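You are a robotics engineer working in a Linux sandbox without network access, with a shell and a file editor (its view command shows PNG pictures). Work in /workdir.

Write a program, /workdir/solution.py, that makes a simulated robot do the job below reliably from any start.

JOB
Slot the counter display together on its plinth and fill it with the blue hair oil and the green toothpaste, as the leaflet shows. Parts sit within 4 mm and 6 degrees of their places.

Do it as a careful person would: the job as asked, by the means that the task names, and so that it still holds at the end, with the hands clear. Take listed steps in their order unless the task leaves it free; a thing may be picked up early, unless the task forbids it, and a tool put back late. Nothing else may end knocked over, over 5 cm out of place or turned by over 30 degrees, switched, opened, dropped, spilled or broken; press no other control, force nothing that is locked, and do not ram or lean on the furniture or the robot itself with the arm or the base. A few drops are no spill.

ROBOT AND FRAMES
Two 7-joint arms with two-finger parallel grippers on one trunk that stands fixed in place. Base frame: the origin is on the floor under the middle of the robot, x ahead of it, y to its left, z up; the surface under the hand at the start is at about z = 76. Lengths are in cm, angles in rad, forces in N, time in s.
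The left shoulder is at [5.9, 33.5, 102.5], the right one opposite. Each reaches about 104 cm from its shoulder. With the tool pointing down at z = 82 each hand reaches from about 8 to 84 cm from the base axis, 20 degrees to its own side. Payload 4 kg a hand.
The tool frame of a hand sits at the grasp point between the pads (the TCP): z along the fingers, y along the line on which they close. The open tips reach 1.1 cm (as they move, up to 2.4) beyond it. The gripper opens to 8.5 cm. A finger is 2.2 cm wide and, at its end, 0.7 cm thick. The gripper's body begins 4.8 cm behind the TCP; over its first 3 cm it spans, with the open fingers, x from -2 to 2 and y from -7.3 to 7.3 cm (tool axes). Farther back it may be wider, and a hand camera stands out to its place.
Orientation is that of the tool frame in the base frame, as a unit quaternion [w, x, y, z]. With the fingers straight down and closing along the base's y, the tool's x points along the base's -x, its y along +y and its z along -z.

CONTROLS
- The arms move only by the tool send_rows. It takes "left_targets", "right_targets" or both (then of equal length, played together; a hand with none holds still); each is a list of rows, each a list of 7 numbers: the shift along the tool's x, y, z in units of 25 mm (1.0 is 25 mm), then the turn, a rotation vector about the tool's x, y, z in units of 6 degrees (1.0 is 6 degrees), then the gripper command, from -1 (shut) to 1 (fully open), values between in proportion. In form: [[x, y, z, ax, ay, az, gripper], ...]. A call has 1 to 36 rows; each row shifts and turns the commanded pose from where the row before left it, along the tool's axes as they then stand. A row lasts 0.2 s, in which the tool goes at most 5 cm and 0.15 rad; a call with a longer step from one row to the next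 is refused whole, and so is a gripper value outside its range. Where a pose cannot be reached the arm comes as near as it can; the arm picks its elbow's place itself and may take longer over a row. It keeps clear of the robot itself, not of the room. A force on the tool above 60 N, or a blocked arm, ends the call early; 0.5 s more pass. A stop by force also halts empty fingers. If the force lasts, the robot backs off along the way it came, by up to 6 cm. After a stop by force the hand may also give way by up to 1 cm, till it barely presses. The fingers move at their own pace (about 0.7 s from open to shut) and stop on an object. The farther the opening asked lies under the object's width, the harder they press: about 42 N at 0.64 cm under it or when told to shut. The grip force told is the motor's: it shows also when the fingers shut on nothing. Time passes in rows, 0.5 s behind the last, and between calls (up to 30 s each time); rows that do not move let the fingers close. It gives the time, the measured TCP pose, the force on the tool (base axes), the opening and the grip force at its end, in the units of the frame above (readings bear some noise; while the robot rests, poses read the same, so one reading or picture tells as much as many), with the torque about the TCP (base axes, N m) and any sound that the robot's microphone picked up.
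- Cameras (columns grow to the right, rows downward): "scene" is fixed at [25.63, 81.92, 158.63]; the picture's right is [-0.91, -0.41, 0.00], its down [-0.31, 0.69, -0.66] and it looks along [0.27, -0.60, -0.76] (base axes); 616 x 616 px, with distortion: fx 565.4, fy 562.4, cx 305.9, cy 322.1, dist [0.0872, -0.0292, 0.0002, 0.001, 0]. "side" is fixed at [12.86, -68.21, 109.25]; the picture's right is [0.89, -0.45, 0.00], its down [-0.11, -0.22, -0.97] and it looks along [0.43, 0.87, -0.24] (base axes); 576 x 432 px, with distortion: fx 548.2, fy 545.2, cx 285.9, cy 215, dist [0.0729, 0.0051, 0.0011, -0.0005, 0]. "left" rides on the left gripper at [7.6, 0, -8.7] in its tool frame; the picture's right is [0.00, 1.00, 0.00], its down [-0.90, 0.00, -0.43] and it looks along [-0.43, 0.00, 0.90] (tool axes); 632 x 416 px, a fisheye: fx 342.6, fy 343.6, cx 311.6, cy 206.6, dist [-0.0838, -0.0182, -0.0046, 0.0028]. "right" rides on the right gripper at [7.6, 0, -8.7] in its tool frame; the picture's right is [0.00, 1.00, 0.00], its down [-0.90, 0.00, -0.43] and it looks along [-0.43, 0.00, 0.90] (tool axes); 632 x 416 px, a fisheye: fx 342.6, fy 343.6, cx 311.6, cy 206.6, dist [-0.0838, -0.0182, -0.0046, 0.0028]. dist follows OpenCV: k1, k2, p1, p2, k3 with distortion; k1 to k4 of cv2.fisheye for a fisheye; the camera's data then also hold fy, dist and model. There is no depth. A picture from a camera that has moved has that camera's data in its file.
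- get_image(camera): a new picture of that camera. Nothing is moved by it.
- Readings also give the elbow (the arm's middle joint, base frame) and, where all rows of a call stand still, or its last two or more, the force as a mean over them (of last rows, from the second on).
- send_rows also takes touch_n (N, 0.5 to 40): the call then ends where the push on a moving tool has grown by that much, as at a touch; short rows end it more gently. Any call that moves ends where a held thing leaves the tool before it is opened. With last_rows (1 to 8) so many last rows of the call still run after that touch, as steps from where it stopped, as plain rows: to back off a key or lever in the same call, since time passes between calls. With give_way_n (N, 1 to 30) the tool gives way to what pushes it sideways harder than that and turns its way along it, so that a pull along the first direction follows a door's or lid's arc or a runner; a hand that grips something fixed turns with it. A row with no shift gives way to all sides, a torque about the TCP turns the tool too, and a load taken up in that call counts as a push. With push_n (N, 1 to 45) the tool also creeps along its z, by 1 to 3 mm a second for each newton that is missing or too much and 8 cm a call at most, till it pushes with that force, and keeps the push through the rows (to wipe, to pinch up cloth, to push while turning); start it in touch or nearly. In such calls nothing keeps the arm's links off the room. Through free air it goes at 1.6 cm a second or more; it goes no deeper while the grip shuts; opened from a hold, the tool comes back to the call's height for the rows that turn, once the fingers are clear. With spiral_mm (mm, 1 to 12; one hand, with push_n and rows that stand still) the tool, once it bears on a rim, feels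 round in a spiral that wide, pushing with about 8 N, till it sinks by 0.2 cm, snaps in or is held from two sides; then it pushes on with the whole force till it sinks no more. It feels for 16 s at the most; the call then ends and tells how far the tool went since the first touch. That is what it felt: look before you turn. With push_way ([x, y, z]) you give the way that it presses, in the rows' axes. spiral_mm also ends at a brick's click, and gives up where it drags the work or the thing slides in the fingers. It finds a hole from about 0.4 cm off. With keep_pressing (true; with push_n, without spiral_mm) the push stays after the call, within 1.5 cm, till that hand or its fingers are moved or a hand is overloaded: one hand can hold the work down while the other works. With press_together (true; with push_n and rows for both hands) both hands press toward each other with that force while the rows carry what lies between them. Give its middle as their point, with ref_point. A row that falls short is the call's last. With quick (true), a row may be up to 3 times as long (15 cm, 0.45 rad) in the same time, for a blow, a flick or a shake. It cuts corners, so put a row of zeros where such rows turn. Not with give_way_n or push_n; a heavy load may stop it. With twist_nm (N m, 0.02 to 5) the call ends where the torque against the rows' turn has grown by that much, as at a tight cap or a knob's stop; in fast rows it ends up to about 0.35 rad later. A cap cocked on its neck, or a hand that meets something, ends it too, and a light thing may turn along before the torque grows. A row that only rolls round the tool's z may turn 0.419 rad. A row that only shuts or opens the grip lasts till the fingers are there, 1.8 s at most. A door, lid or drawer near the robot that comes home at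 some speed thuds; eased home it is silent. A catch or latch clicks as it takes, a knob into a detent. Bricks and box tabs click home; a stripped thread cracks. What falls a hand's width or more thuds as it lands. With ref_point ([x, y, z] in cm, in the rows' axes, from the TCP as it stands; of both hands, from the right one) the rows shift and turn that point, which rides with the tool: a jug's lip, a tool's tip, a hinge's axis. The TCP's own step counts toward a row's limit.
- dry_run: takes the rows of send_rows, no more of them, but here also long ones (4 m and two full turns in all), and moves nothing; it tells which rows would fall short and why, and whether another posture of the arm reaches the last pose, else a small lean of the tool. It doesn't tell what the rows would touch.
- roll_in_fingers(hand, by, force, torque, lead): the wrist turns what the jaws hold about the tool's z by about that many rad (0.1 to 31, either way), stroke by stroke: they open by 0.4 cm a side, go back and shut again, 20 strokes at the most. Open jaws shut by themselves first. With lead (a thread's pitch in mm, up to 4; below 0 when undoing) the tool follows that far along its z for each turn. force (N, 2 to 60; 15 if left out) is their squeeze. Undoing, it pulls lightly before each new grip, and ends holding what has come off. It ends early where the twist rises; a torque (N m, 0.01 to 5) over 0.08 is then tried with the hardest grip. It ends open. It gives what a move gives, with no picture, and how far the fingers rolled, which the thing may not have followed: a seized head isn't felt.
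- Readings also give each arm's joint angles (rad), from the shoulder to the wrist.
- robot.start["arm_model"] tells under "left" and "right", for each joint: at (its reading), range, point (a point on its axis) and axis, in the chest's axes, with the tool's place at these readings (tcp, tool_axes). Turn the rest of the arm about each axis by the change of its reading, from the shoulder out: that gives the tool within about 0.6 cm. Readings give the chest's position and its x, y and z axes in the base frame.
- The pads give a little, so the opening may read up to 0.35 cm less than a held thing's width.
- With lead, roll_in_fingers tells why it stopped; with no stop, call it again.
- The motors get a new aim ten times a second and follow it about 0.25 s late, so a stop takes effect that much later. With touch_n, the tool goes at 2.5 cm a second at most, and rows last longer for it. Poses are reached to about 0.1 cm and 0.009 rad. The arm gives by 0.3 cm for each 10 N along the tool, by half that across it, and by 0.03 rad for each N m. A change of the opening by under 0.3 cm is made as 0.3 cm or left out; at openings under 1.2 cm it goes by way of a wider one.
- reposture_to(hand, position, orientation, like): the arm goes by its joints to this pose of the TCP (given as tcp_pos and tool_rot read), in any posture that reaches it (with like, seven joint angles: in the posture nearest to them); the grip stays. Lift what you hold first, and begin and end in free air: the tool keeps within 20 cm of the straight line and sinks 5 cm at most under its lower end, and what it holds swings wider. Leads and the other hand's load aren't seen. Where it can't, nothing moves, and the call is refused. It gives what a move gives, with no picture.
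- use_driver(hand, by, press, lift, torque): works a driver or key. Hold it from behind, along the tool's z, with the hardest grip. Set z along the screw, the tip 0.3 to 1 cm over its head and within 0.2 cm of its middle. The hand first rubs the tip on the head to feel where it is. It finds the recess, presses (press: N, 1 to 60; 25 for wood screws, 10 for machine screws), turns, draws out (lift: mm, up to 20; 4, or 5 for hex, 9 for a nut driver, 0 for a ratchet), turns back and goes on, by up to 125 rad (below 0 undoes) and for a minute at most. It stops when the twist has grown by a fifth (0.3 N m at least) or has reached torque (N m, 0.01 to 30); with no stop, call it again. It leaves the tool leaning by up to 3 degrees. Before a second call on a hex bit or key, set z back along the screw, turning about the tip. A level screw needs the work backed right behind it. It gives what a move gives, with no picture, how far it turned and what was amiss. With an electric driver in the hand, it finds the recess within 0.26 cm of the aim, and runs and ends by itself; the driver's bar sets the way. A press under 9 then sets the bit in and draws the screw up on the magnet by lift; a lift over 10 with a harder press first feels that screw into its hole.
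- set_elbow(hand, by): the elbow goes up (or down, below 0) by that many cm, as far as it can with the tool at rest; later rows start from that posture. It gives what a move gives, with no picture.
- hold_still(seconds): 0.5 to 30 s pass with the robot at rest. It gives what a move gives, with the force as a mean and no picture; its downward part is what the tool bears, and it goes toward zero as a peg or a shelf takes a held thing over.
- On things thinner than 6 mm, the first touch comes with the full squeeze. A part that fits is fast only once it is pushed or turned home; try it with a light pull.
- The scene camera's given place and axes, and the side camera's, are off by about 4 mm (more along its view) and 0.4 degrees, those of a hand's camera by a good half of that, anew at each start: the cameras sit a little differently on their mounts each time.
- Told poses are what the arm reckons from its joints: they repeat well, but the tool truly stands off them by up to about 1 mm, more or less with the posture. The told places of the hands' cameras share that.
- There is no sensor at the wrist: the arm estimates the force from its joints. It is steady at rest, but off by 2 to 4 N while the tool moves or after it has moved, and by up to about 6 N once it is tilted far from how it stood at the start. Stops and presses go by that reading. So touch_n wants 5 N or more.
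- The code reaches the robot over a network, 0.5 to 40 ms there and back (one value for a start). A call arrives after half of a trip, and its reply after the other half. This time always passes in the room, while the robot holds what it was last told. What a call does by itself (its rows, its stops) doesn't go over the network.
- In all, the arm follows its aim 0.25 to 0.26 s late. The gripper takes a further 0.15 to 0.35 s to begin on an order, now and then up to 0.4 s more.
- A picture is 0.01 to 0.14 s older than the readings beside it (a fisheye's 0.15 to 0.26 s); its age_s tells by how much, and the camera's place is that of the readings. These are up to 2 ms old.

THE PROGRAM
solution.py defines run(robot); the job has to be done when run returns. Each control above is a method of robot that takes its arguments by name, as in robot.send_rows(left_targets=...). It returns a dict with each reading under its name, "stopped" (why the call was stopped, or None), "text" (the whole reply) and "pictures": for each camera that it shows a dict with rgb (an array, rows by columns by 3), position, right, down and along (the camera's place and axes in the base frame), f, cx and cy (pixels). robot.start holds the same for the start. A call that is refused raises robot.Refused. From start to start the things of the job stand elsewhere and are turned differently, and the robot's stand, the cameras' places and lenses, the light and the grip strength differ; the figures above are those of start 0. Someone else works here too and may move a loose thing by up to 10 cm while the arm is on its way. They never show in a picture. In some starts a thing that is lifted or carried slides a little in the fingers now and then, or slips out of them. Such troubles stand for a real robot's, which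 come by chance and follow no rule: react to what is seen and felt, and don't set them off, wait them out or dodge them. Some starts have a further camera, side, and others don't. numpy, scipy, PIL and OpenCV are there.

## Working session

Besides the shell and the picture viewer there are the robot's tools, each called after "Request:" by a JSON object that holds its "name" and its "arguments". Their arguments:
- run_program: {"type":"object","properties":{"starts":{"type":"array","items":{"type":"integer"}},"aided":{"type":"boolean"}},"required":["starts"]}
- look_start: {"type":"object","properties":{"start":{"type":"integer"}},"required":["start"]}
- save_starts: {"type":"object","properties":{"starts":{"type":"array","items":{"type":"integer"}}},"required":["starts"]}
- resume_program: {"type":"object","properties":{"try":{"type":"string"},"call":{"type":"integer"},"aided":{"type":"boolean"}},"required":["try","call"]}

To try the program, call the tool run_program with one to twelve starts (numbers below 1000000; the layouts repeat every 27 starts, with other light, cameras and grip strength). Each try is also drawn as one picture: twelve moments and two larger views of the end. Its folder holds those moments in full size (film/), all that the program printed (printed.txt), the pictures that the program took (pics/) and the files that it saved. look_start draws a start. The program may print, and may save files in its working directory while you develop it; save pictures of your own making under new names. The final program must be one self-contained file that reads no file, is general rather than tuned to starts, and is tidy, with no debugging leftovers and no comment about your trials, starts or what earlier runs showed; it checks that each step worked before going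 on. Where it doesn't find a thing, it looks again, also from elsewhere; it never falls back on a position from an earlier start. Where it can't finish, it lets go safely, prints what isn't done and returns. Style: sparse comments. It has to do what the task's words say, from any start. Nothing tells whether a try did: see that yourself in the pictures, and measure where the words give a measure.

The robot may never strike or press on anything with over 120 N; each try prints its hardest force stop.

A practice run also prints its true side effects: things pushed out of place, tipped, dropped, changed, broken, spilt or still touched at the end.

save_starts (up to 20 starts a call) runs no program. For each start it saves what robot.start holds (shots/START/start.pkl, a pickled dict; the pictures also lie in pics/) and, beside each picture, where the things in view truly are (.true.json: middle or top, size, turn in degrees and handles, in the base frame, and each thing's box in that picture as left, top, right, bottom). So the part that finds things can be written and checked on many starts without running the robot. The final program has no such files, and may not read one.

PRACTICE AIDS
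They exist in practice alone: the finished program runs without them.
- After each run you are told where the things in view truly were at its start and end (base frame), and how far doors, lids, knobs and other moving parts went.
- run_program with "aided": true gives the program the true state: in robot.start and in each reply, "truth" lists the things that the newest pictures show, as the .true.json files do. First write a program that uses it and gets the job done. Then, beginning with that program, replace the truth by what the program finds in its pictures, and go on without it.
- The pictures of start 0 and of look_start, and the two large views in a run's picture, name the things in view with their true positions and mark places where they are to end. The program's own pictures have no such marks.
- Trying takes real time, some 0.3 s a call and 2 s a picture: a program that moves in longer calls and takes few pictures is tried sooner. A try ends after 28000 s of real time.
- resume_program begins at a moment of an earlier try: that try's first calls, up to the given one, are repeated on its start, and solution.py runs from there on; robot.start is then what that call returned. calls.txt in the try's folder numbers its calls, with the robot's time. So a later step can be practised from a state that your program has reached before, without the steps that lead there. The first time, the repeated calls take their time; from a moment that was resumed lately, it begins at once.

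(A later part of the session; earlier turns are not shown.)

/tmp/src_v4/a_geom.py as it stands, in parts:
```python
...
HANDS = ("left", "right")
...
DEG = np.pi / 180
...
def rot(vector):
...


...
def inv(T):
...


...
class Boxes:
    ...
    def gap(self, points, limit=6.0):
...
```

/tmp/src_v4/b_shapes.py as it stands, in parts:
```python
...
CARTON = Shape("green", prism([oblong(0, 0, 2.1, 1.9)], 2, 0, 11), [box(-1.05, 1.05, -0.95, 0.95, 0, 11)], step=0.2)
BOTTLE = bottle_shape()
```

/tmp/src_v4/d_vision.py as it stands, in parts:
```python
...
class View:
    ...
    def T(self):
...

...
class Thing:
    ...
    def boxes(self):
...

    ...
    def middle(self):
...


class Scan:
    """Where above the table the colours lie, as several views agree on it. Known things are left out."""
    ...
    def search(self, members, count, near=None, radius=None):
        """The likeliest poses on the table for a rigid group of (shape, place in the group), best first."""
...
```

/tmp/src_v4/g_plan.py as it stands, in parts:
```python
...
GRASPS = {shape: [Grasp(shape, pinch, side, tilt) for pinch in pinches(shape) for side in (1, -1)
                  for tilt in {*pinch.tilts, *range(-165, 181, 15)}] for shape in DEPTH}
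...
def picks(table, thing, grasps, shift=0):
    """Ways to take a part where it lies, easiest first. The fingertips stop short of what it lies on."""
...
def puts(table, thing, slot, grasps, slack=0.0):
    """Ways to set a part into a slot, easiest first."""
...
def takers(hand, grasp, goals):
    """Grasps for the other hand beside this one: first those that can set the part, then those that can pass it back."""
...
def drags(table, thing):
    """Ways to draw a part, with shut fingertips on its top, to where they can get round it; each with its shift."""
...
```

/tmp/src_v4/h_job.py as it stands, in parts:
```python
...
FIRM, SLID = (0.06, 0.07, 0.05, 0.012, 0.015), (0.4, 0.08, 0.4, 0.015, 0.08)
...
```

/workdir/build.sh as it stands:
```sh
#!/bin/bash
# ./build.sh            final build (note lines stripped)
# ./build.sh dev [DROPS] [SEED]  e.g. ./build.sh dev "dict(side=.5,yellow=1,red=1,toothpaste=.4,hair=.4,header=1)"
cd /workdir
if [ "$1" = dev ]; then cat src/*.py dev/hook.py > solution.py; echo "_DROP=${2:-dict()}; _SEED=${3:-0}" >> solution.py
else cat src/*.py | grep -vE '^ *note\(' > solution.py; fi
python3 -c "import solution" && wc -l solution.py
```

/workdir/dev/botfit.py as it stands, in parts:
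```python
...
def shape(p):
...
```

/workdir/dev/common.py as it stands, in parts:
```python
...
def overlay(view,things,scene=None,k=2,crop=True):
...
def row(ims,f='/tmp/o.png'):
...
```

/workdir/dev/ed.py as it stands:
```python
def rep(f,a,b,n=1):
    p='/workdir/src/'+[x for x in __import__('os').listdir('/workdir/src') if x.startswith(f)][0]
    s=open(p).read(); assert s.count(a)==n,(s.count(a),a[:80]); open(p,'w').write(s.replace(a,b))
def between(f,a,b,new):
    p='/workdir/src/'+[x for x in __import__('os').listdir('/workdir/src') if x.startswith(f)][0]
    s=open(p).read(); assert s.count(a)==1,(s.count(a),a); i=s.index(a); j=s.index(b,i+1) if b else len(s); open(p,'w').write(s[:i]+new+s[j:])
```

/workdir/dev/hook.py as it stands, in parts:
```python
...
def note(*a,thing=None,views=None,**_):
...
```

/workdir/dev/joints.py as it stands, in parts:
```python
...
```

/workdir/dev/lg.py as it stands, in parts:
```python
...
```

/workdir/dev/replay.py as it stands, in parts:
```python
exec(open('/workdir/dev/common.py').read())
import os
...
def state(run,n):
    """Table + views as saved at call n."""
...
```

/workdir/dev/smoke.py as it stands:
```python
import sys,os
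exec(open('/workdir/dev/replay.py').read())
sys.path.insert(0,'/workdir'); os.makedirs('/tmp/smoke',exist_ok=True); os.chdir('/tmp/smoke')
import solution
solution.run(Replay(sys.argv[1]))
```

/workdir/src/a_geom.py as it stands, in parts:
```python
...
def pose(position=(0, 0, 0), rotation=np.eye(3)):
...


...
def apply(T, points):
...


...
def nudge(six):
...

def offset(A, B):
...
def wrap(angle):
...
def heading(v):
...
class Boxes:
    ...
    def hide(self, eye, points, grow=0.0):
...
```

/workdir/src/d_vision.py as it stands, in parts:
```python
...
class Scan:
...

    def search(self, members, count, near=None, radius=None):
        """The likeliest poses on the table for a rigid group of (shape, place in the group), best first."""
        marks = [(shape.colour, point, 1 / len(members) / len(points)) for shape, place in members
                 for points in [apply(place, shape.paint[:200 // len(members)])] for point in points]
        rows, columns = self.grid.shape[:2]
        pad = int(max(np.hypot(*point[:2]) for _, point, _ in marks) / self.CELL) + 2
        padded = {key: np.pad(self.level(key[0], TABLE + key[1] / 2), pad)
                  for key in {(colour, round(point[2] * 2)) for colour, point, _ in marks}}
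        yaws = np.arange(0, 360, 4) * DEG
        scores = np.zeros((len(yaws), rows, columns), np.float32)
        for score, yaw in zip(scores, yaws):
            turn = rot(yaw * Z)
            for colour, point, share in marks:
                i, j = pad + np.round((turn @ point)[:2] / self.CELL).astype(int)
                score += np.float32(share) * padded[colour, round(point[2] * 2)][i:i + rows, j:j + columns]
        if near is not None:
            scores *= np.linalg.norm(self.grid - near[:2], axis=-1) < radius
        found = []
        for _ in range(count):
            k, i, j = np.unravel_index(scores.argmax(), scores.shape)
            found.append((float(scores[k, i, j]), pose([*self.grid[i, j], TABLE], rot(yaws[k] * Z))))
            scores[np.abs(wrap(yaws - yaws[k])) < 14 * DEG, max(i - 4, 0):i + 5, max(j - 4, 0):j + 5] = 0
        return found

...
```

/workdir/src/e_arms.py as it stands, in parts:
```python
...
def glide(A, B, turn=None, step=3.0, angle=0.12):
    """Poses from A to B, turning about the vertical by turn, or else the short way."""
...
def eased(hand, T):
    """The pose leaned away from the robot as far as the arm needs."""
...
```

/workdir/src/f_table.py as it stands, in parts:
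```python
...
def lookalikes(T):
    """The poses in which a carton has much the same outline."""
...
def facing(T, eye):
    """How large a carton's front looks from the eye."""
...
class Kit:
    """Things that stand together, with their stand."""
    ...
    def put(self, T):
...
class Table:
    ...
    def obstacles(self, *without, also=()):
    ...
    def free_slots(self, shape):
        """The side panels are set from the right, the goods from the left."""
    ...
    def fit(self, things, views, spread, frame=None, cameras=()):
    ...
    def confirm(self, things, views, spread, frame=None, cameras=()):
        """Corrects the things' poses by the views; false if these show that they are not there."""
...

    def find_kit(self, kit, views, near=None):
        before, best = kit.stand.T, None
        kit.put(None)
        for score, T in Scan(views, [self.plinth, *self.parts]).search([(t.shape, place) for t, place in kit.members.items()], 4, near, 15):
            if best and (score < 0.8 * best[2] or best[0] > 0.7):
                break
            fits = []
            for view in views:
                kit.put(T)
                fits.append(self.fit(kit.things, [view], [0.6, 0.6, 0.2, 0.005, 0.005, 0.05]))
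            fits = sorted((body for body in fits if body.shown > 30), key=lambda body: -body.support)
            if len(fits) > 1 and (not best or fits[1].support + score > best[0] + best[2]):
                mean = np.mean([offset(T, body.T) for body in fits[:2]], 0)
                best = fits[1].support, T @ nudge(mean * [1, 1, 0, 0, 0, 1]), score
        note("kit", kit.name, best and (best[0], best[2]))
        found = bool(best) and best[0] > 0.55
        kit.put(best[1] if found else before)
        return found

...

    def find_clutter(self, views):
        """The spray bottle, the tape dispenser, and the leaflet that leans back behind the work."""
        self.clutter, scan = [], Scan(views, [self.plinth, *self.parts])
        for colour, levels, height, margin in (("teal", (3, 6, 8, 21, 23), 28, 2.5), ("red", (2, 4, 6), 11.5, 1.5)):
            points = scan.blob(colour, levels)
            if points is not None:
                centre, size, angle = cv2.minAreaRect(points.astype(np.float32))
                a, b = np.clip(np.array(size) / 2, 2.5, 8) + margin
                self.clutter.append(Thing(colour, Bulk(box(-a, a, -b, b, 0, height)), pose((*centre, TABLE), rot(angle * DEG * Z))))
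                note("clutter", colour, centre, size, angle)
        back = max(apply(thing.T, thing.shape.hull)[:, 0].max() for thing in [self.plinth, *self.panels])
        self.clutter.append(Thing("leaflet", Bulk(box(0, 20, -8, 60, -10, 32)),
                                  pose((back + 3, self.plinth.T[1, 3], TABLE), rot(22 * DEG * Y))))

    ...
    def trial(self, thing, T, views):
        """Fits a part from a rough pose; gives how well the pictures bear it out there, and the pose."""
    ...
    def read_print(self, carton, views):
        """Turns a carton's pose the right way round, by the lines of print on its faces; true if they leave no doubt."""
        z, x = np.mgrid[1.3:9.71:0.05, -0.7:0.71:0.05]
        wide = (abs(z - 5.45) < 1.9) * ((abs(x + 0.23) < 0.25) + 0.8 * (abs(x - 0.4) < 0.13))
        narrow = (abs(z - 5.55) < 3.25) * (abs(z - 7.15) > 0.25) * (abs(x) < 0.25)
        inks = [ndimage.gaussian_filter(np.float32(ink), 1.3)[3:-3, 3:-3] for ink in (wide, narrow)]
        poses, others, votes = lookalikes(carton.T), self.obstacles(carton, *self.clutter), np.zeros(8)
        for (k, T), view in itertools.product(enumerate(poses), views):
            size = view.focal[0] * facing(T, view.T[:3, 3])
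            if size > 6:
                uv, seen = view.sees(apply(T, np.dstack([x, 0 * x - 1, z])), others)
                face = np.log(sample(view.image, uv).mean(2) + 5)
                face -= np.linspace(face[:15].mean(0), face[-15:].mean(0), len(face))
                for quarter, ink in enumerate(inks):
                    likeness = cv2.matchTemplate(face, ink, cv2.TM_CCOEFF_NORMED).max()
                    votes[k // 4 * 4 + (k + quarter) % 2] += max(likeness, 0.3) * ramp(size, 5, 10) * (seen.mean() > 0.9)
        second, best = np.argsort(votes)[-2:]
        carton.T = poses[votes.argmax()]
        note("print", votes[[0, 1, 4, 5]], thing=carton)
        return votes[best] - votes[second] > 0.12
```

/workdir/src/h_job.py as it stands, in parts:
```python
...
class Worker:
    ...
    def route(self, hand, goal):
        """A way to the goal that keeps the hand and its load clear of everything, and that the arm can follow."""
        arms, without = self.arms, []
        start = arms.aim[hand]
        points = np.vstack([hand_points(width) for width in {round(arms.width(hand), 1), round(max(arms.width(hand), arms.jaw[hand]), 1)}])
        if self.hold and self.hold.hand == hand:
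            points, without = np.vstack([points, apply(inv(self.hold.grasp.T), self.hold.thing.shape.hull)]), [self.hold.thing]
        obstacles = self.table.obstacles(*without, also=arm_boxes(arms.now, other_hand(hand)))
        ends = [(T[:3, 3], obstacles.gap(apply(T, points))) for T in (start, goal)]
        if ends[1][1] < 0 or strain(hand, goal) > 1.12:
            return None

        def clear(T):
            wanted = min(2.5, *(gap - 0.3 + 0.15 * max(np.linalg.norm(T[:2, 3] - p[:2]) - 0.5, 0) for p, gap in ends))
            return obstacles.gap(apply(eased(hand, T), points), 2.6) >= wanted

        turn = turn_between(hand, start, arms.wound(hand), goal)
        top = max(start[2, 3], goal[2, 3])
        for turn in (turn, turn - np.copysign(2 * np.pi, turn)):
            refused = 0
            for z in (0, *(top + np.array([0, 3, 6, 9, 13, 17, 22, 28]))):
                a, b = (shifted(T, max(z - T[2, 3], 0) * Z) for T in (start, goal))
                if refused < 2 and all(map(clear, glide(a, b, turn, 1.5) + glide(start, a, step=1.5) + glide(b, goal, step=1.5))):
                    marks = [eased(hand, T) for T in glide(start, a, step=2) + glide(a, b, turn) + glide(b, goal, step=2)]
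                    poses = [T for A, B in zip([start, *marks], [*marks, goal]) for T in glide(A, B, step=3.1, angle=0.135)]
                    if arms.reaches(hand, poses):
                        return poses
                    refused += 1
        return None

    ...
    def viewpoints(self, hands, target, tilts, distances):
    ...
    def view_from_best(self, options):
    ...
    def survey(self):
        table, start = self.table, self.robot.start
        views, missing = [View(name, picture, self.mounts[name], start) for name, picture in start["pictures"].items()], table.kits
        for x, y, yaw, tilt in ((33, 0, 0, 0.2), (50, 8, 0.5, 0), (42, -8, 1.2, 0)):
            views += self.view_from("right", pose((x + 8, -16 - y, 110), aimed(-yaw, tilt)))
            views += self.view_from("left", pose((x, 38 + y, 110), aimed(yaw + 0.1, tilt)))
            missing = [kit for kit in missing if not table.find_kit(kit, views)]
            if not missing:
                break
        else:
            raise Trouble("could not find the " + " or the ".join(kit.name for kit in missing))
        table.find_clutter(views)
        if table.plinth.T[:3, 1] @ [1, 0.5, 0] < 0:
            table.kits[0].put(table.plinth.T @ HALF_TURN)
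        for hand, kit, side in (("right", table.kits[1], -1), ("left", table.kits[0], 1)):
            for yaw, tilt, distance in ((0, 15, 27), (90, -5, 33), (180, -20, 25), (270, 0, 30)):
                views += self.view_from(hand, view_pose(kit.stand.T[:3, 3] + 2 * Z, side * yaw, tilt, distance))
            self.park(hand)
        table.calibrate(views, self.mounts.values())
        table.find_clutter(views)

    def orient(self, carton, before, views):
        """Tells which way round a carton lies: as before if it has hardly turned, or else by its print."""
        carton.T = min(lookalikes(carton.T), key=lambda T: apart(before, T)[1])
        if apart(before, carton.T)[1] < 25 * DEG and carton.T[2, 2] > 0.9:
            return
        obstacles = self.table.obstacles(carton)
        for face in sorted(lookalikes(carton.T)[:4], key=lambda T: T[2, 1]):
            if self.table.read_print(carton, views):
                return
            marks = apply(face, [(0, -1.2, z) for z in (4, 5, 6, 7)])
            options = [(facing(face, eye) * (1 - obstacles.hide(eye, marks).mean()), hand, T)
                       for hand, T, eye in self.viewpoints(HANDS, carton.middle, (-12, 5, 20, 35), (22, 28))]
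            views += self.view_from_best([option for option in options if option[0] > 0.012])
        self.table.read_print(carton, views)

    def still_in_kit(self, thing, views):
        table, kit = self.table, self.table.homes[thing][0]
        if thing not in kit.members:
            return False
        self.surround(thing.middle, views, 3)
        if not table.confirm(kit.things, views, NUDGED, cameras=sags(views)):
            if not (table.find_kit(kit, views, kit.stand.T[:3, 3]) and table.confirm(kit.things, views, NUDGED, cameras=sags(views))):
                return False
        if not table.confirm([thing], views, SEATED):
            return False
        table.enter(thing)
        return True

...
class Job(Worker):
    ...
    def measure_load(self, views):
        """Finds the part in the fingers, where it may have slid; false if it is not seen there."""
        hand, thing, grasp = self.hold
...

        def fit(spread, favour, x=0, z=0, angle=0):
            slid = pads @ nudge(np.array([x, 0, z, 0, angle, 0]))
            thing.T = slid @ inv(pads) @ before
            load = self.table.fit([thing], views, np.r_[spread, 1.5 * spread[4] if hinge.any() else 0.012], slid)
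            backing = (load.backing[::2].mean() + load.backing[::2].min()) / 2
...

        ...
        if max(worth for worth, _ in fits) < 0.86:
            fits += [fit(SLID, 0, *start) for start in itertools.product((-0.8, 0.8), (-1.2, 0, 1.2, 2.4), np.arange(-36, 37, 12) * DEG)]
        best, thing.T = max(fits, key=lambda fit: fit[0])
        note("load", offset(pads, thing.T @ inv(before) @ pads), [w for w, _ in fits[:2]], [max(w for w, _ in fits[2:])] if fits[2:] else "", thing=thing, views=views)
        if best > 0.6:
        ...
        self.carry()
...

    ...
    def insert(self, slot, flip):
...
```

View /tmp/o.png

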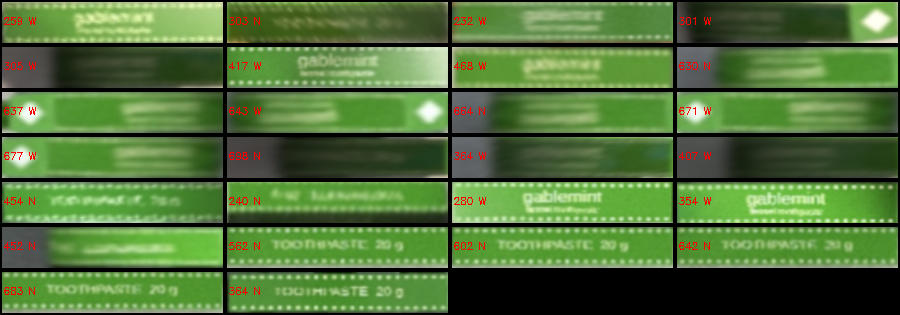

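```bash
cd /workdir; python3 - <<'E'
import sys; sys.path.insert(0,'dev')
from ed import *
rep('f','self.obstacles(carton, *self.clutter), np.zeros(8)','self.obstacles(carton, *self.clutter), 0.03 * np.eye(8)[0]')
E
cat > /tmp/t3.py <<'E'
import sys; sys.path.insert(0,'/workdir/dev')
from replay import *
np.set_printoptions(precision=2,suppress=True,linewidth=200)
s=state('16_21',543); tb=s['tb']
th=[t for t in tb.cartons if t not in tb.placed][0]; print(th.T, th.middle)
for c in tb.clutter: print(c.T[:3,3],c.shape.boxes[0][1])
P=picks(tb,th,GRASPS[CARTON]); print(len(P),[(p.hand,round(p.cost,1),p.grasp.contact[2]) for p in P[:12]])
slot=tb.free_slots(CARTON)[0]; G=puts(tb,th,slot,GRASPS[CARTON]); print(len(G),[(g.hand,round(g.cost,1)) for g in G[:12]])
for p in P[:6]: print(p.hand,[(r,t.contact[2]) for r,t in itertools.islice(takers(p.hand,p.grasp,G),2)])
print(len(list(itertools.islice(drags(tb,th),3))))
Image.fromarray(np.hstack([np.asarray(s['view'](n).data['rgb'])[::-1,::-1] for n in (558,562)])).save('/tmp/o.png')
E
python3 /tmp/t3.py; python3 dev/lg.py 16_21 236 250 | cut -c1-200
```

```text
[[-0.92  0.24  0.31 59.93]
 [-0.3   0.07 -0.95 16.74]
 [-0.25 -0.97  0.01 76.91]
 [ 0.    0.    0.    1.  ]] [61.61 11.51 76.96]
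[74.65 11.7  76.  ] [ 5.    5.52 14.  ]
[ 62.5 -34.   76. ] [9.   6.   5.75]
[65.03 23.53 76.  ] [10. 34. 21.]
0 []
70 [('left', np.float64(0.1)), ('left', np.float64(0.1)), ('left', np.float64(0.1)), ('left', np.float64(0.1)), ('left', np.float64(0.1)), ('left', np.float64(0.1)), ('left', np.float64(0.4)), ('left', np.float64(0.4)), ('left', np.float64(1.0)), ('left', np.float64(1.0)), ('right', np.float64(1.0)), ('right', np.float64(1.0))]
0
236 spot [62.50 8.50 77.50]
240 spot [62.50 9.50 76]
240 loose [62.50 9.50 76] [.73] [.72 .69 .69] | T 61.6 11.5 77 y-163 t90 d[.01 .01 -.04] 0.9 myt91
240 print [0 0 0 1.57 0 0 0 .63] | T 61.6 11.5 77 y-163 t90 d[.01 .01 -.04] 0.9 myt89
245 plan carton left 2 1.41 [0 0 9.60] [0 .14 -.99] 31.27 True
```

View /tmp/o.png

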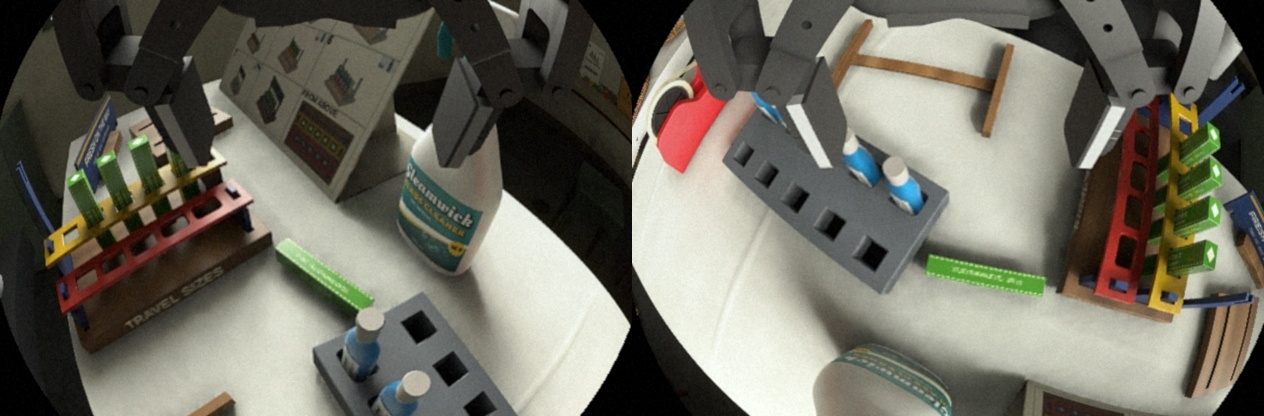

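```bash
cd /workdir; cat > /tmp/t3.py <<'E'
import sys; sys.path.insert(0,'/workdir/dev')
from replay import *
np.set_printoptions(precision=2,suppress=True,linewidth=200)
for run,n in (('11_5',259),('11_6',232),('11_6',417),('11_6',468),('16_20',454),('16_21',240),('16_21',280),('16_21',354),('16_21',562),('16_22',364)):
    s=state(run,n); tb,th=s['tb'],s['thing']; vs=s['views']
    ok=tb.read_print(th,vs); a=th.T[2,:3].copy(); z=th.middle[2]
    w,T=tb.trial(th,th.T,vs)
    print(run,n,ok,a,round(z,2),'->',round(w,2),T[2,:3],round(th.middle[2],2),len(picks(tb,th,GRASPS[CARTON])))
E
python3 /tmp/t3.py; python3 dev/lg.py 16_22 690 960 | grep -v " dry " | cut -c1-170 | head -70
```

```text
11_5 259 True [0.09 1.   0.01] 76.59 -> 0.75 [0. 1. 0.] 76.75 0
11_6 232 False [-0.11 -0.52  0.84] 87.1 -> 0.93 [-0.1  -0.53  0.84] 87.01 93
11_6 417 True [ 0.09 -1.   -0.01] 76.86 -> 0.84 [-0.01 -1.   -0.01] 76.85 13
11_6 468 True [-0.04 -0.99 -0.1 ] 77.44 -> 0.84 [-0.03 -0.99 -0.1 ] 77.38 18
16_20 454 True [-0.95  0.02 -0.32] 78.71 -> 0.86 [-0.95  0.02 -0.32] 78.71 16
16_21 240 True [-0.97  0.25  0.01] 76.96 -> 0.68 [-1.    0.    0.01] 76.85 22
16_21 280 True [ 0.02 -1.    0.01] 76.98 -> 0.84 [-0. -1.  0.] 76.9 109
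16_21 354 True [-0.03  1.   -0.  ] 76.99 -> 0.86 [ 0.    1.   -0.01] 76.92 30
16_21 562 True [-1.    0.02  0.  ] 76.93 -> 0.79 [-1.    0.02  0.  ] 76.93 20
16_22 364 True [ 1.   -0.04 -0.  ] 80.42 -> 0.92 [ 1.   -0.05 -0.  ] 80.42 33
692 FORCED DROP bottle 6 23
692 travel right [45.74 10.93 97.11] dropped
693 TROUBLE bottle slipped out of fingers
706 spot [59.50 -26 80.50]
710 spot [59.50 -26 80.50]
710 loose [59.50 -26 80.50] [.57 .55 .54] [.89 .89 .89] | T 61.2 -30.7 80.3 y22 t90 d[-.06 -.01 -.04] -0.1 myt90
724 plan bottle right None .65 [0 0 1.70] [0 -.87 .50] 92.31 True
734 gripped 2.72 27.20 [-.80 -.40 1.20] | T 61.2 -30.7 80.3 y22 t90 d[-.04 .07 .06] -0.1 myt90
734 way out [0 -.02 3]
735 meet left [0 0 9.60] [0 0 -1] True [46.25 -5.26 93.07] [.13 .87 -.48] [.13 -.87 -.48]
744 load <.01 -.01 .01|-0.1 -0.1 -0.3> [.87 .84]  | T 46.1 -0.4 93.7 y179 t61 d[-.09 .05 .09] 1 myt61
750 gripped 1.48 21 [1.60 1.20 -1] | T 46 -0.4 93.7 y180 t61 d[-.01 .03 .05] -0.3 myt61
763 load <-.02 .07 0|0.2 -0.2 0.3> [.94 .91]  | T 45.8 11 91.4 y-178 t0 d[0 0 .08] -0.3
764 entry None | T 45.9 10.9 87.6 y-178 t0 d[-.05 -.04 .06] -0.3
767 load <-.02 .01 -.01|0.1 -0 0.1> [.96 .93]  | T 45.9 10.9 87.6 y-178 t0 d[-.05 -.01 .12] -0.4
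770 down [0 0 0] .01 [-.70 1.10 1.20] | T 45.9 10.9 83.4 y-178 t0 d[-.06 -.04 .14] -0.4
773 load <0 -.01 0|0.1 0.5 0.2> [1.01 .99]  | T 45.9 10.8 83.4 y-178 t0 d[-.03 .01 .13] -0.6
778 PLACED bottle -1 | T 45.9 10.8 83.4 y-178 t0 d[-.03 -.01 .14] -0.6
781 plan bottle right -2 .13 [0 0 9.60] [0 0 -1] 190.22 True
786 confirm goods 2 <-.40 .21 .01|-0 -0 0> .13 78.10
786 confirm goods 2 <-.96 .36 .01|-0.1 0 -0> .19 79.98
786 TROUBLE bottle is not where it was
803 confirm goods 2 <.09 .44 -.05|-0 0 0.7> .16 268
803 confirm goods 2 <.44 .64 -.24|0.1 0.1 -0.7> .20 266.77
803 kit goods [.72 .42]
822 plan bottle right -2 .13 [0 0 9.60] [0 0 -1] 186.14 True
832 gripped 1.60 25.20 [-.90 -1.80 3.20] | T 54.5 -30.8 81.9 y-108 t0 d[.05 .18 -.07] 15
841 load <-.02 -.01 -.01|-0.9 -0.1 0.2> [.70 .65] [.56] | T 42.4 10.7 91.6 y-14 t1 d[-.09 .06 -.04] 15.4
842 entry None | T 42.2 10.7 87.6 y-13 t1 d[-.08 .07 .01] 14.4
845 load <-.08 0 .03|-0.3 -0.6 0.4> [.65 .66] [.53] | T 42.2 10.7 87.6 y-13 t1 d[-.05 -.05 .01] 14
851 down [0 0 0] 3.46 [-1.60 -.50 3.40] | T 42 10.8 86.9 y-13 t1 d[-.03 -.08 .03] 14.7
855 down [.16 0 0] 3.44 [-.70 -.60 2.80] | T 42.2 10.8 86.9 y-13 t1 d[-.04 -.07 .01] 14.5
857 down [-.16 0 0] 3.43 [-1.10 -.10 2.30] | T 41.8 10.8 86.9 y-12 t1 d[-.04 -.08 0] 14
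859 down [0 .16 0] 3.45 [-1.80 -.70 3.10] | T 42 10.9 86.9 y-12 t1 d[-.02 .01 .02] 14
863 down [0 -.16 0] 3.48 [-2 -.80 3.80] | T 42 10.6 87 y-13 t1 d[-.03 -.03 -.05] 14.5
867 load <.02 -.01 0|0.5 0.3 0.4> [.69 .69] [.61] | T 42 10.6 88.6 y-13 t1 d[-.10 -.02 .01] 14.1
868 entry None | T 42 10.8 87.6 y-12 t0 d[-.04 -.04 -.02] 13.6
871 load <.08 .03 -.05|-0.1 -0.5 0.5> [.72 .73] [.62] | T 42 10.8 87.6 y-12 t0 d[-.01 0 .05] 13.2
874 down [0 0 0] 3.50 [-1.10 1 3.40] | T 42.1 10.8 86.9 y-12 t1 d[-.07 -.01 .04] 13.6
878 down [0 0 .12] .07 [-.60 -1 2.40] | T 42 10.7 83.5 y-6 t1 d[-.07 .09 .01] 12.8
881 load <-.04 0 -.04|-0.4 1.2 0.1> [.83 .81] [.79] | T 42 10.7 83.5 y-6 t1 d[-.04 .14 -.02] 12.6
886 TROUBLE bottle did not stay in its place
903 spot [42 10.50 84.50]
907 spot [42 11 84]
907 loose [42 11 84] [.37 .37 .36] [.92 .92 .92] | T 41.9 10.8 83.4 y-5 t0 d[.03 -.05 .05] -0.8
908 plan bottle left -2 .02 [0 0 9.60] [0 0 -1] 26.44 True
918 gripped 1.48 22.10 [1 .50 -.10] | T 41.9 10.8 83.5 y-5 t0 d[.05 0 -.02] -1
918 way out [0 0 0]
928 load <-.02 .01 0|0.3 0.3 -0.2> [1.03 1.01]  | T 41.9 10.7 91.5 y2 t1 d[-.01 .08 0] -0.5
929 entry None | T 42 10.8 87.6 y1 t1 d[.05 .07 -.03] 0
932 load <.01 .04 -.01|0.2 -0 -0> [.99 .96]  | T 42 10.8 87.6 y1 t1 d[.05 .11 0] 0
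940 down [0 0 0] .04 [.30 .70 1] | T 42.1 10.8 83.5 y1 t0 d[-.03 .07 -.02] 0.1
943 load <-.04 .02 -.05|-0.1 0.4 -0> [.97 .92]  | T 42.1 10.8 83.5 y1 t1 d[-.02 .10 0] 0.1
948 PLACED bottle -2 | T 42.1 10.9 83.4 y1 t0 d[0 .02 .10] 0
952 plan header card left 0 .73 [0 0 5.80] [.14 0 -.99] 249.02 True
```

```bash
cd /workdir; cat > /tmp/t4.py <<'E'
import sys; sys.path.insert(0,'/workdir/dev')
from replay import *
s=state('16_22',786); last=None; k=0
for name,a,c in s['calls']:
    k+=name!='start' and c is not None
    if c and c.get('truth'):
        tr=c['truth']['things'] if isinstance(c['truth'],dict) else c['truth']
        b=sorted((tuple(t['centre']),round(t['yaw']),t['tilt']) for t in tr if 'oil' in t['name'] and t['centre'][1]<-24)
        if b and b!=last: print(k,name,b); last=b
print([p for p in s['pics'] if 680<p[0]<830])
tb=s['tb']
row([np.asarray(s['view'](n).data['rgb'])[::-1,::-1] for n in (710,786,799)])
E
python3 /tmp/t4.py | tail -22; ls runs/016_start22 | head -20;  cat runs/016_start22/printed.txt | tail -5
```

```text
0 start [((58.6, -31.4, 81.8), -98, 0), ((59.3, -26.6, 81.8), -98, 0)]
684 send_rows [((58.6, -31.4, 81.8), -98, 0), ((59.3, -26.6, 81.9), -98, 0)]
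686 send_rows [((58.6, -31.4, 81.8), -98, 0), ((59.2, -26.6, 85.9), -98, 0)]
688 dry_run [((58.6, -31.4, 81.8), -98, 0), ((59.3, -26.6, 86.0), -98, 0)]
689 send_rows [((58.3, -24.1, 94.4), -91, 0), ((58.6, -31.4, 81.8), -98, 0)]
690 send_rows [((58.6, -31.5, 81.8), -96, 0), ((61.2, -30.7, 80.3), 22, 90)]
735 send_rows [((58.6, -31.5, 81.8), -96, 0), ((61.2, -30.7, 87.3), 22, 90)]
737 send_rows [((54.5, -30.8, 81.8), -108, 0)]
831 send_rows [((54.5, -30.8, 81.9), -108, 0)]
833 send_rows [((54.5, -30.7, 85.8), -108, 0)]
[(697, 'scene'), (698, 'side'), (702, 'right'), (706, 'right'), (710, 'right'), (716, 'left'), (721, 'left'), (729, 'right'), (741, 'left'), (742, 'right'), (743, 'scene'), (744, 'side'), (762, 'left'), (763, 'right'), (766, 'left'), (767, 'right'), (772, 'left'), (773, 'right'), (777, 'left'), (778, 'right'), (786, 'right'), (790, 'scene'), (791, 'side'), (795, 'right'), (799, 'right'), (803, 'right'), (810, 'left'), (815, 'left'), (819, 'left'), (827, 'right')]
calls.pkl
calls.txt
film
film.png
log.txt
pics
printed.txt
solution.py
state_347.pkl
state_364.pkl
state_550.pkl
state_567.pkl
state_693.pkl
state_710.pkl
state_786.pkl
state_886.pkl
state_907.pkl
550: the hair oil bottle slipped out of the fingers
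693: the hair oil bottle slipped out of the fingers
786: the hair oil bottle is not where it was
886: the hair oil bottle did not stay in its place
placed 15 worst [.19 1.00]
```

View /tmp/o.png

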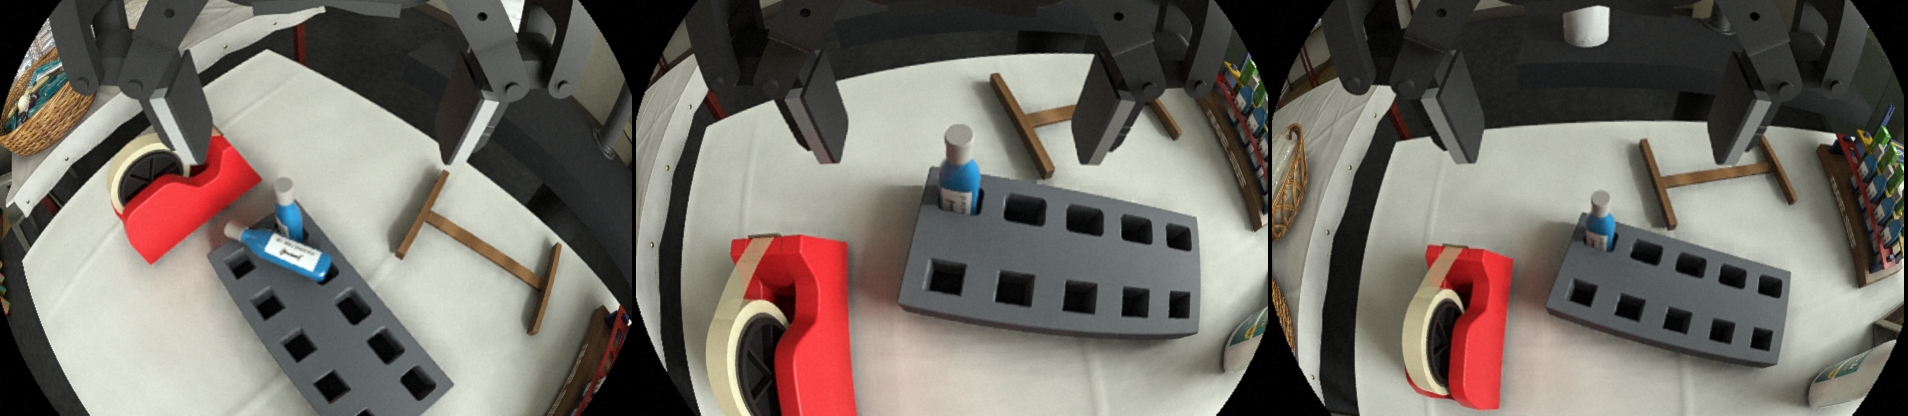

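```bash
cd /workdir; python3 - <<'E'
import sys; sys.path.insert(0,'dev')
from ed import *
rep('h','''        def clear(T):
            wanted = min(2.5, *(gap - 0.3 + 0.15 * max(np.linalg.norm(T[:2, 3] - p[:2]) - 0.5, 0) for p, gap in ends))
            return obstacles.gap(apply(eased(hand, T), points), 2.6) >= wanted
''','''        def clear(T, least=-np.inf):
            wanted = min(2.5, *(gap - 0.3 + 0.15 * max(np.linalg.norm(T[:2, 3] - p[:2]) - 0.5, 0) for p, gap in ends))
            return obstacles.gap(apply(eased(hand, T), points), 2.6) >= max(wanted, least)
''')
rep('h','''                if refused < 2 and all(map(clear, glide(a, b, turn, 1.5) + glide(start, a, step=1.5) + glide(b, goal, step=1.5))):
''','''                if (refused < 2 and all(clear(T, 0.8) for T in [a, *glide(a, b, turn, 1.5)])
                        and all(map(clear, glide(start, a, step=1.5) + glide(b, goal, step=1.5)))):
''')
between('h','        obstacles = self.table.obstacles(carton)\n','    def still_in_kit','''        obstacles = self.table.obstacles(carton)
        for face in sorted(lookalikes(carton.T)[:4], key=lambda T: T[2, 1]):
            if self.table.read_print(carton, views):
                break
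            marks = apply(face, [(0, -1.2, z) for z in (2, 4, 7, 9)])
            options = [(facing(face, eye) * (1 - obstacles.hide(eye, marks).max()), hand, T)
                       for hand, T, eye in self.viewpoints(HANDS, carton.middle, (-12, 5, 20, 35), (22, 28))]
            views += self.view_from_best([option for option in options if option[0] > 0.02])
        self.table.read_print(carton, views)
        self.table.trial(carton, carton.T, views)

''')
rep('h','''(1 - obstacles.hide(eye, marks).max())''','''(not obstacles.hide(eye, marks).any())''')
rep('h','''        def fit(spread, favour, x=0, z=0, angle=0):
            slid = pads @ nudge(np.array([x, 0, z, 0, angle, 0]))
            thing.T = slid @ inv(pads) @ before
''','''        def fit(spread, favour, x=0, z=0, angle=0, twist=0):
            slid = pads @ nudge(np.array([x, 0, z, 0, angle, 0]))
            thing.T = slid @ inv(pads) @ before @ pose(rotation=rot(twist * Z))
''')
rep('h','''np.arange(-36, 37, 12) * DEG)]
''','''np.arange(-36, 37, 12) * DEG)]
            fits += [fit(SLID, 0.05, twist=twist * DEG) for twist in range(-30, 31, 5) if thing.shape is BOTTLE]
''')
rep('d','''    def search(self, members, count, near=None, radius=None):''','''    def search(self, members, count, near=None):''')
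rep('d','''            scores *= np.linalg.norm(self.grid - near[:2], axis=-1) < radius
''','''            scores *= np.linalg.norm(self.grid - near[:2, 3], axis=-1) < 15
            scores[np.abs(wrap(yaws - heading(near[:3, 0]))) > 42 * DEG] = 0
''')
between('f','    def find_kit(','    def find_clutter','''    def find_kit(self, kit, views):
        """Looks for a kit on the whole table at first, and later round its last place."""
        before, best = kit.stand.T, None
        hull = np.vstack([apply(place, thing.shape.hull) for thing, place in kit.members.items()]) * [1, 1, 0]
        middle, turn = pose(hull.mean(0)), min(1.2 / np.ptp(hull, axis=0).max(), 0.25)
        kit.put(None)
        for score, T in Scan(views, [self.plinth, *self.parts]).search([(t.shape, place) for t, place in kit.members.items()], 4, before):
            if best and (score < 0.8 * best[2] or best[0] > 0.7):
                break
            fits = []
            for view in views:
                kit.put(T)
                fits.append(self.fit(kit.things, [view], [0.6, 0.6, 0.2, 0.005, 0.005, turn], T @ middle))
            fits = sorted((body for body in fits if body.shown > 30), key=lambda body: -body.support)
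            if len(fits) > 1 and (not best or fits[1].support + score > best[0] + best[2]):
                mean = np.mean([offset(body.expected, body.T) for body in fits[:2]], 0)
                best = fits[1].support, T @ middle @ nudge(mean * [1, 1, 0, 0, 0, 1]) @ inv(middle), score
        note("kit", kit.name, best and (best[0], best[2]))
        found = bool(best) and best[0] > 0.55
        kit.put(best[1] if found else before)
        return found

    def find_display(self, views):
        kit = Kit("display", [(thing, inv(self.plinth.T) @ thing.T) for thing in self.display])
        kit.put(self.plinth.T)
        return self.find_kit(kit, views) and self.confirm(self.display, views, [0.3, 0.3, 0.06, 0.002, 0.002, 0.02])

''')
rep('h','table.find_kit(kit, views, kit.stand.T[:3, 3])','table.find_kit(kit, views)')
E
cat > /tmp/t3.py <<'E'
import sys; sys.path.insert(0,'/workdir/dev')
from replay import *
np.set_printoptions(precision=2,suppress=True,linewidth=200)
s=state('16_22',786); tb=s['tb']; vs=[s['view'](n) for n in (790,791,795,799,803)]; kit=tb.kits[3]
kit.members={t:p for t,p in kit.members.items() if t not in tb.placed}
print(tb.find_kit(kit,vs),kit.stand.T[:3,3],heading(kit.stand.T[:3,0])/DEG,[t.middle for t in kit.members])
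s=state('11_5',259); tb,th=s['tb'],s['thing']; vs=s['views']; tb.read_print(th,vs); tb.trial(th,th.T,vs); print(th.middle,len(picks(tb,th,GRASPS[CARTON])),len(list(itertools.islice(drags(tb,th),3))))
row([overlay(v,[th],tb.scene,k=1,crop=False) for v in vs[-2:]])
E
python3 /tmp/t3.py
```

```text
True [ 60.27 -22.31  76.  ] -107.06317602970641 [array([ 54.59, -30.61,  81.85])]
[81.68  3.48 76.75] 0 0
```

View /tmp/o.png

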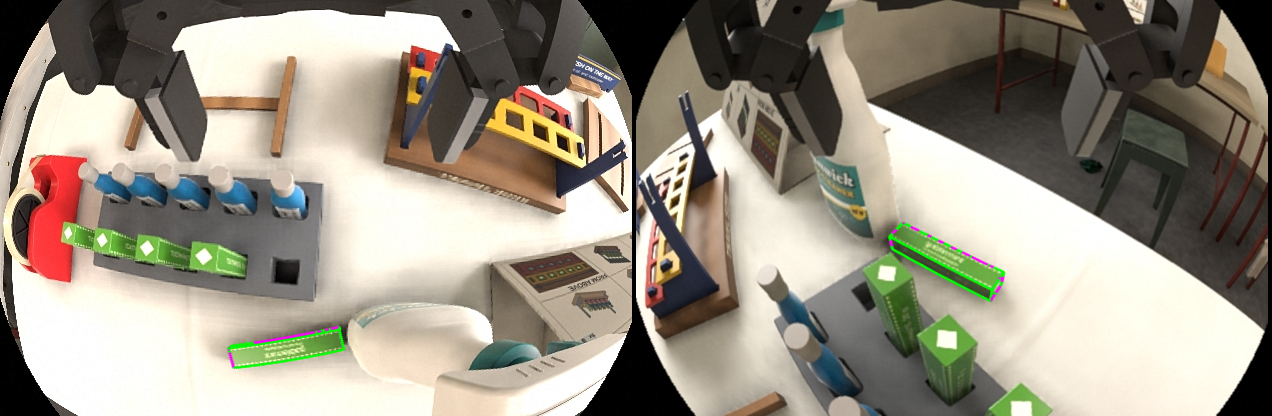

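```bash
cd /workdir; cat > /tmp/t3.py <<'E'
import sys; sys.path.insert(0,'/workdir/dev')
from replay import *
s=state('11_5',259); tb,th=s['tb'],s['thing']; vs=s['views']; tb.read_print(th,vs); tb.trial(th,th.T,vs)
for t in tb.cartons:
    if t is not th: t.T=None
print(th.middle,len(picks(tb,th,GRASPS[CARTON])),len(list(itertools.islice(drags(tb,th),3))))
E
python3 /tmp/t3.py; ./build.sh dev "dict(toothpaste=.4,hair=.3)" 1; timeout 500 python3 dev/smoke.py 16_20 2>&1 | tail -5
```

```text
[81.684  3.476 76.75 ] 0 0
1969 solution.py
Stopped: diverged at 30: send_rows vs hold_still. Not in place: side panel, side panel, yellow shelf, red shelf, toothpaste carton, toothpaste carton, toothpaste carton, toothpaste carton, toothpaste carton, hair oil bottle, hair oil bottle, hair oil bottle, hair oil bottle, hair oil bottle, header card.
CRASH ~~~~~~~~~~~~^^^^^
  File "<string>", line 27, in call
Done: diverged at 30: send_rows vs hold_still
```

Request:
{"name": "run_program", "arguments": {"starts": [17,20], "aided": true}}

```text
start 17: the program ran to its end; ended at 1313 s after 785 calls; force stops 0; side effects: none; picture: runs/017_start17/film.png
truly, at the start (base frame, cm): display plinth middle [44.0, 23.3, 77.1], turned 93.0 degrees; blue side panel middle [51.3, 53.8, 84.8], turned -88.0 degrees; blue side panel middle [51.6, 45.8, 84.8], turned -88.0 degrees; red shelf middle [40.2, -4.8, 77.8], turned -81.0 degrees; yellow shelf middle [47.7, -3.6, 77.8], turned -81.0 degrees; header card middle [39.0, 51.7, 80.2], turned -93.0 degrees; blue hair oil bottle middle [58.2, 8.6, 81.8], turned -81.0 degrees; green toothpaste carton middle [64.2, 9.5, 82.1], turned -81.0 degrees; blue hair oil bottle middle [58.9, 3.8, 81.8], turned -81.0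 degrees; green toothpaste carton middle [64.9, 4.7, 82.1], turned -81.0 degrees; blue hair oil bottle middle [59.7, -0.9, 81.8], turned -81.0 degrees; green toothpaste carton middle [65.6, 0.0, 82.1], turned -81.0 degrees; blue hair oil bottle middle [60.4, -5.7, 81.8], turned -81.0 degrees; green toothpaste carton middle [66.3, -4.8, 82.1], turned -81.0 degrees; blue hair oil bottle middle [61.1, -10.4, 81.8], turned -81.0 degrees; green toothpaste carton middle [67.0, -9.5, 82.1], turned -81.0 degrees
truly, at the end (base frame, cm): display plinth middle [44.0, 23.3, 77.1], turned 93.0 degrees; blue side panel middle [43.4, 34.1, 84.8], turned -87.0 degrees; blue side panel middle [44.7, 12.6, 84.8], turned -86.0 degrees; red shelf middle [40.7, 23.0, 81.4], turned -86.0 degrees; yellow shelf middle [45.7, 23.5, 83.4], turned -86.0 degrees; header card middle [39.0, 51.7, 80.2], turned -93.0 degrees; blue hair oil bottle middle [58.9, 16.1, 76.9], turned -97.0 degrees; green toothpaste carton middle [45.3, 31.1, 83.7], turned -86.0 degrees; blue hair oil bottle middle [40.2, 30.6, 83.4], turned -87.0 degrees; green toothpaste carton middle [45.5, 27.2, 83.7], turned -86.0 degrees; blue hair oil bottle middle [40.4, 26.9, 83.4], turned -86.0 degrees; green toothpaste carton middle [45.8, 23.4, 83.7], turned -86.0 degrees; blue hair oil bottle middle [40.6, 23.0, 83.4], turned -86.0 degrees; green toothpaste carton middle [46.0, 19.7, 83.7], turned -86.0 degrees; blue hair oil bottle middle [41.0, 19.3, 83.4], turned -85.0 degrees; green toothpaste carton middle [46.2, 15.9, 83.7], turned -86.0 degrees
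232: the toothpaste carton slipped out of the fingers
432: the toothpaste carton slipped out of the fingers
539: the hair oil bottle slipped out of the fingers
732: no arm can bring the hair oil bottle to its place
759: no arm can bring the hair oil bottle to its place
783: no arm can bring the hair oil bottle to its place
EXC 
    note("TROUBLE", trouble)
    ~~~~^^^^^^^^^^^^^^^^^^^^
  File "solution.py", line 1932, in note
    if _TR.count(_TR[-1])>=3 and 'slipped' not in _TR[-1]: raise RuntimeError('3 times')
                                                           ^^^^^^^^^^^^^^^^^^^^^^^^^^^^^
RuntimeError: 3 times

Stopped: 3 times. Not in place: hair oil bottle, header card.
placed 13 worst [.20 2.00]

start 20: the program ran to its end; ended at 1125 s after 663 calls; force stops 0; side effects: none; picture: runs/017_start20/film.png
truly, at the start (base frame, cm): display plinth middle [46.8, 15.1, 77.1], turned -88.0 degrees; blue side panel middle [55.8, 43.8, 84.8], turned -61.0 degrees; blue side panel middle [59.6, 36.8, 84.8], turned -61.0 degrees; red shelf middle [46.4, -17.0, 77.8], turned -88.0 degrees; yellow shelf middle [54.0, -16.7, 77.8], turned -88.0 degrees; header card middle [41.4, 46.7, 80.2], turned -78.0 degrees; blue hair oil bottle middle [61.9, 1.2, 81.8], turned -85.0 degrees; green toothpaste carton middle [67.8, 1.7, 82.1], turned -85.0 degrees; blue hair oil bottle middle [62.3, -3.6, 81.8], turned -85.0 degrees; green toothpaste carton middle [68.3, -3.0, 82.1], turned -85.0 degrees; blue hair oil bottle middle [62.8, -8.4, 81.8], turned -85.0 degrees; green toothpaste carton middle [68.7, -7.8, 82.1], turned -85.0 degrees; blue hair oil bottle middle [63.2, -13.2, 81.8], turned -85.0 degrees; green toothpaste carton middle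 [69.2, -12.6, 82.1], turned -85.0 degrees; blue hair oil bottle middle [63.7, -17.9, 81.8], turned -85.0 degrees; green toothpaste carton middle [69.7, -17.4, 82.1], turned -85.0 degrees
truly, at the end (base frame, cm): display plinth middle [46.8, 15.1, 77.1], turned -88.0 degrees; blue side panel middle [46.5, 25.9, 84.8], turned -88.0 degrees; blue side panel middle [47.1, 4.3, 84.8], turned -88.0 degrees; red shelf middle [43.4, 15.0, 81.4], turned -88.0 degrees; yellow shelf middle [48.5, 15.1, 83.4], turned -88.0 degrees; header card middle [41.4, 46.7, 80.2], turned -78.0 degrees; blue hair oil bottle middle [61.9, 1.2, 81.8], turned -85.0 degrees; green toothpaste carton middle [48.2, 22.6, 83.7], turned -89.0 degrees; blue hair oil bottle middle [62.3, -3.6, 81.8], turned -85.0 degrees; green toothpaste carton middle [48.3, 18.9, 83.7], turned -88.0 degrees; blue hair oil bottle middle [62.8, -8.4, 81.8], turned -85.0 degrees; green toothpaste carton middle [48.6, 7.5, 83.7], turned -89.0 degrees; blue hair oil bottle middle [63.2, -13.2, 81.8], turned -85.0 degrees; green toothpaste carton middle [48.5, 15.1, 83.7], turned -88.0 degrees; blue hair oil bottle middle [63.7, -17.9, 81.8], turned -85.0 degrees; green toothpaste carton middle [77.1, -5.0, 76.9], turned -83.0 degrees
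185: the red shelf slipped out of the fingers
330: the toothpaste carton slipped out of the fingers
370: the toothpaste carton slipped out of the fingers
445: the toothpaste carton slipped out of the fingers
546: the toothpaste carton slipped out of the fingers
587: no arm can bring the toothpaste carton to its place
619: no arm can bring the toothpaste carton to its place
660: no arm can bring the toothpaste carton to its place
EXC 
    note("TROUBLE", trouble)
    ~~~~^^^^^^^^^^^^^^^^^^^^
  File "solution.py", line 1932, in note
    if _TR.count(_TR[-1])>=3 and 'slipped' not in _TR[-1]: raise RuntimeError('3 times')
                                                           ^^^^^^^^^^^^^^^^^^^^^^^^^^^^^
RuntimeError: 3 times

Stopped: 3 times. Not in place: toothpaste carton, hair oil bottle, hair oil bottle, hair oil bottle, hair oil bottle, hair oil bottle, header card.
placed 8 worst [.18 1.00]
```

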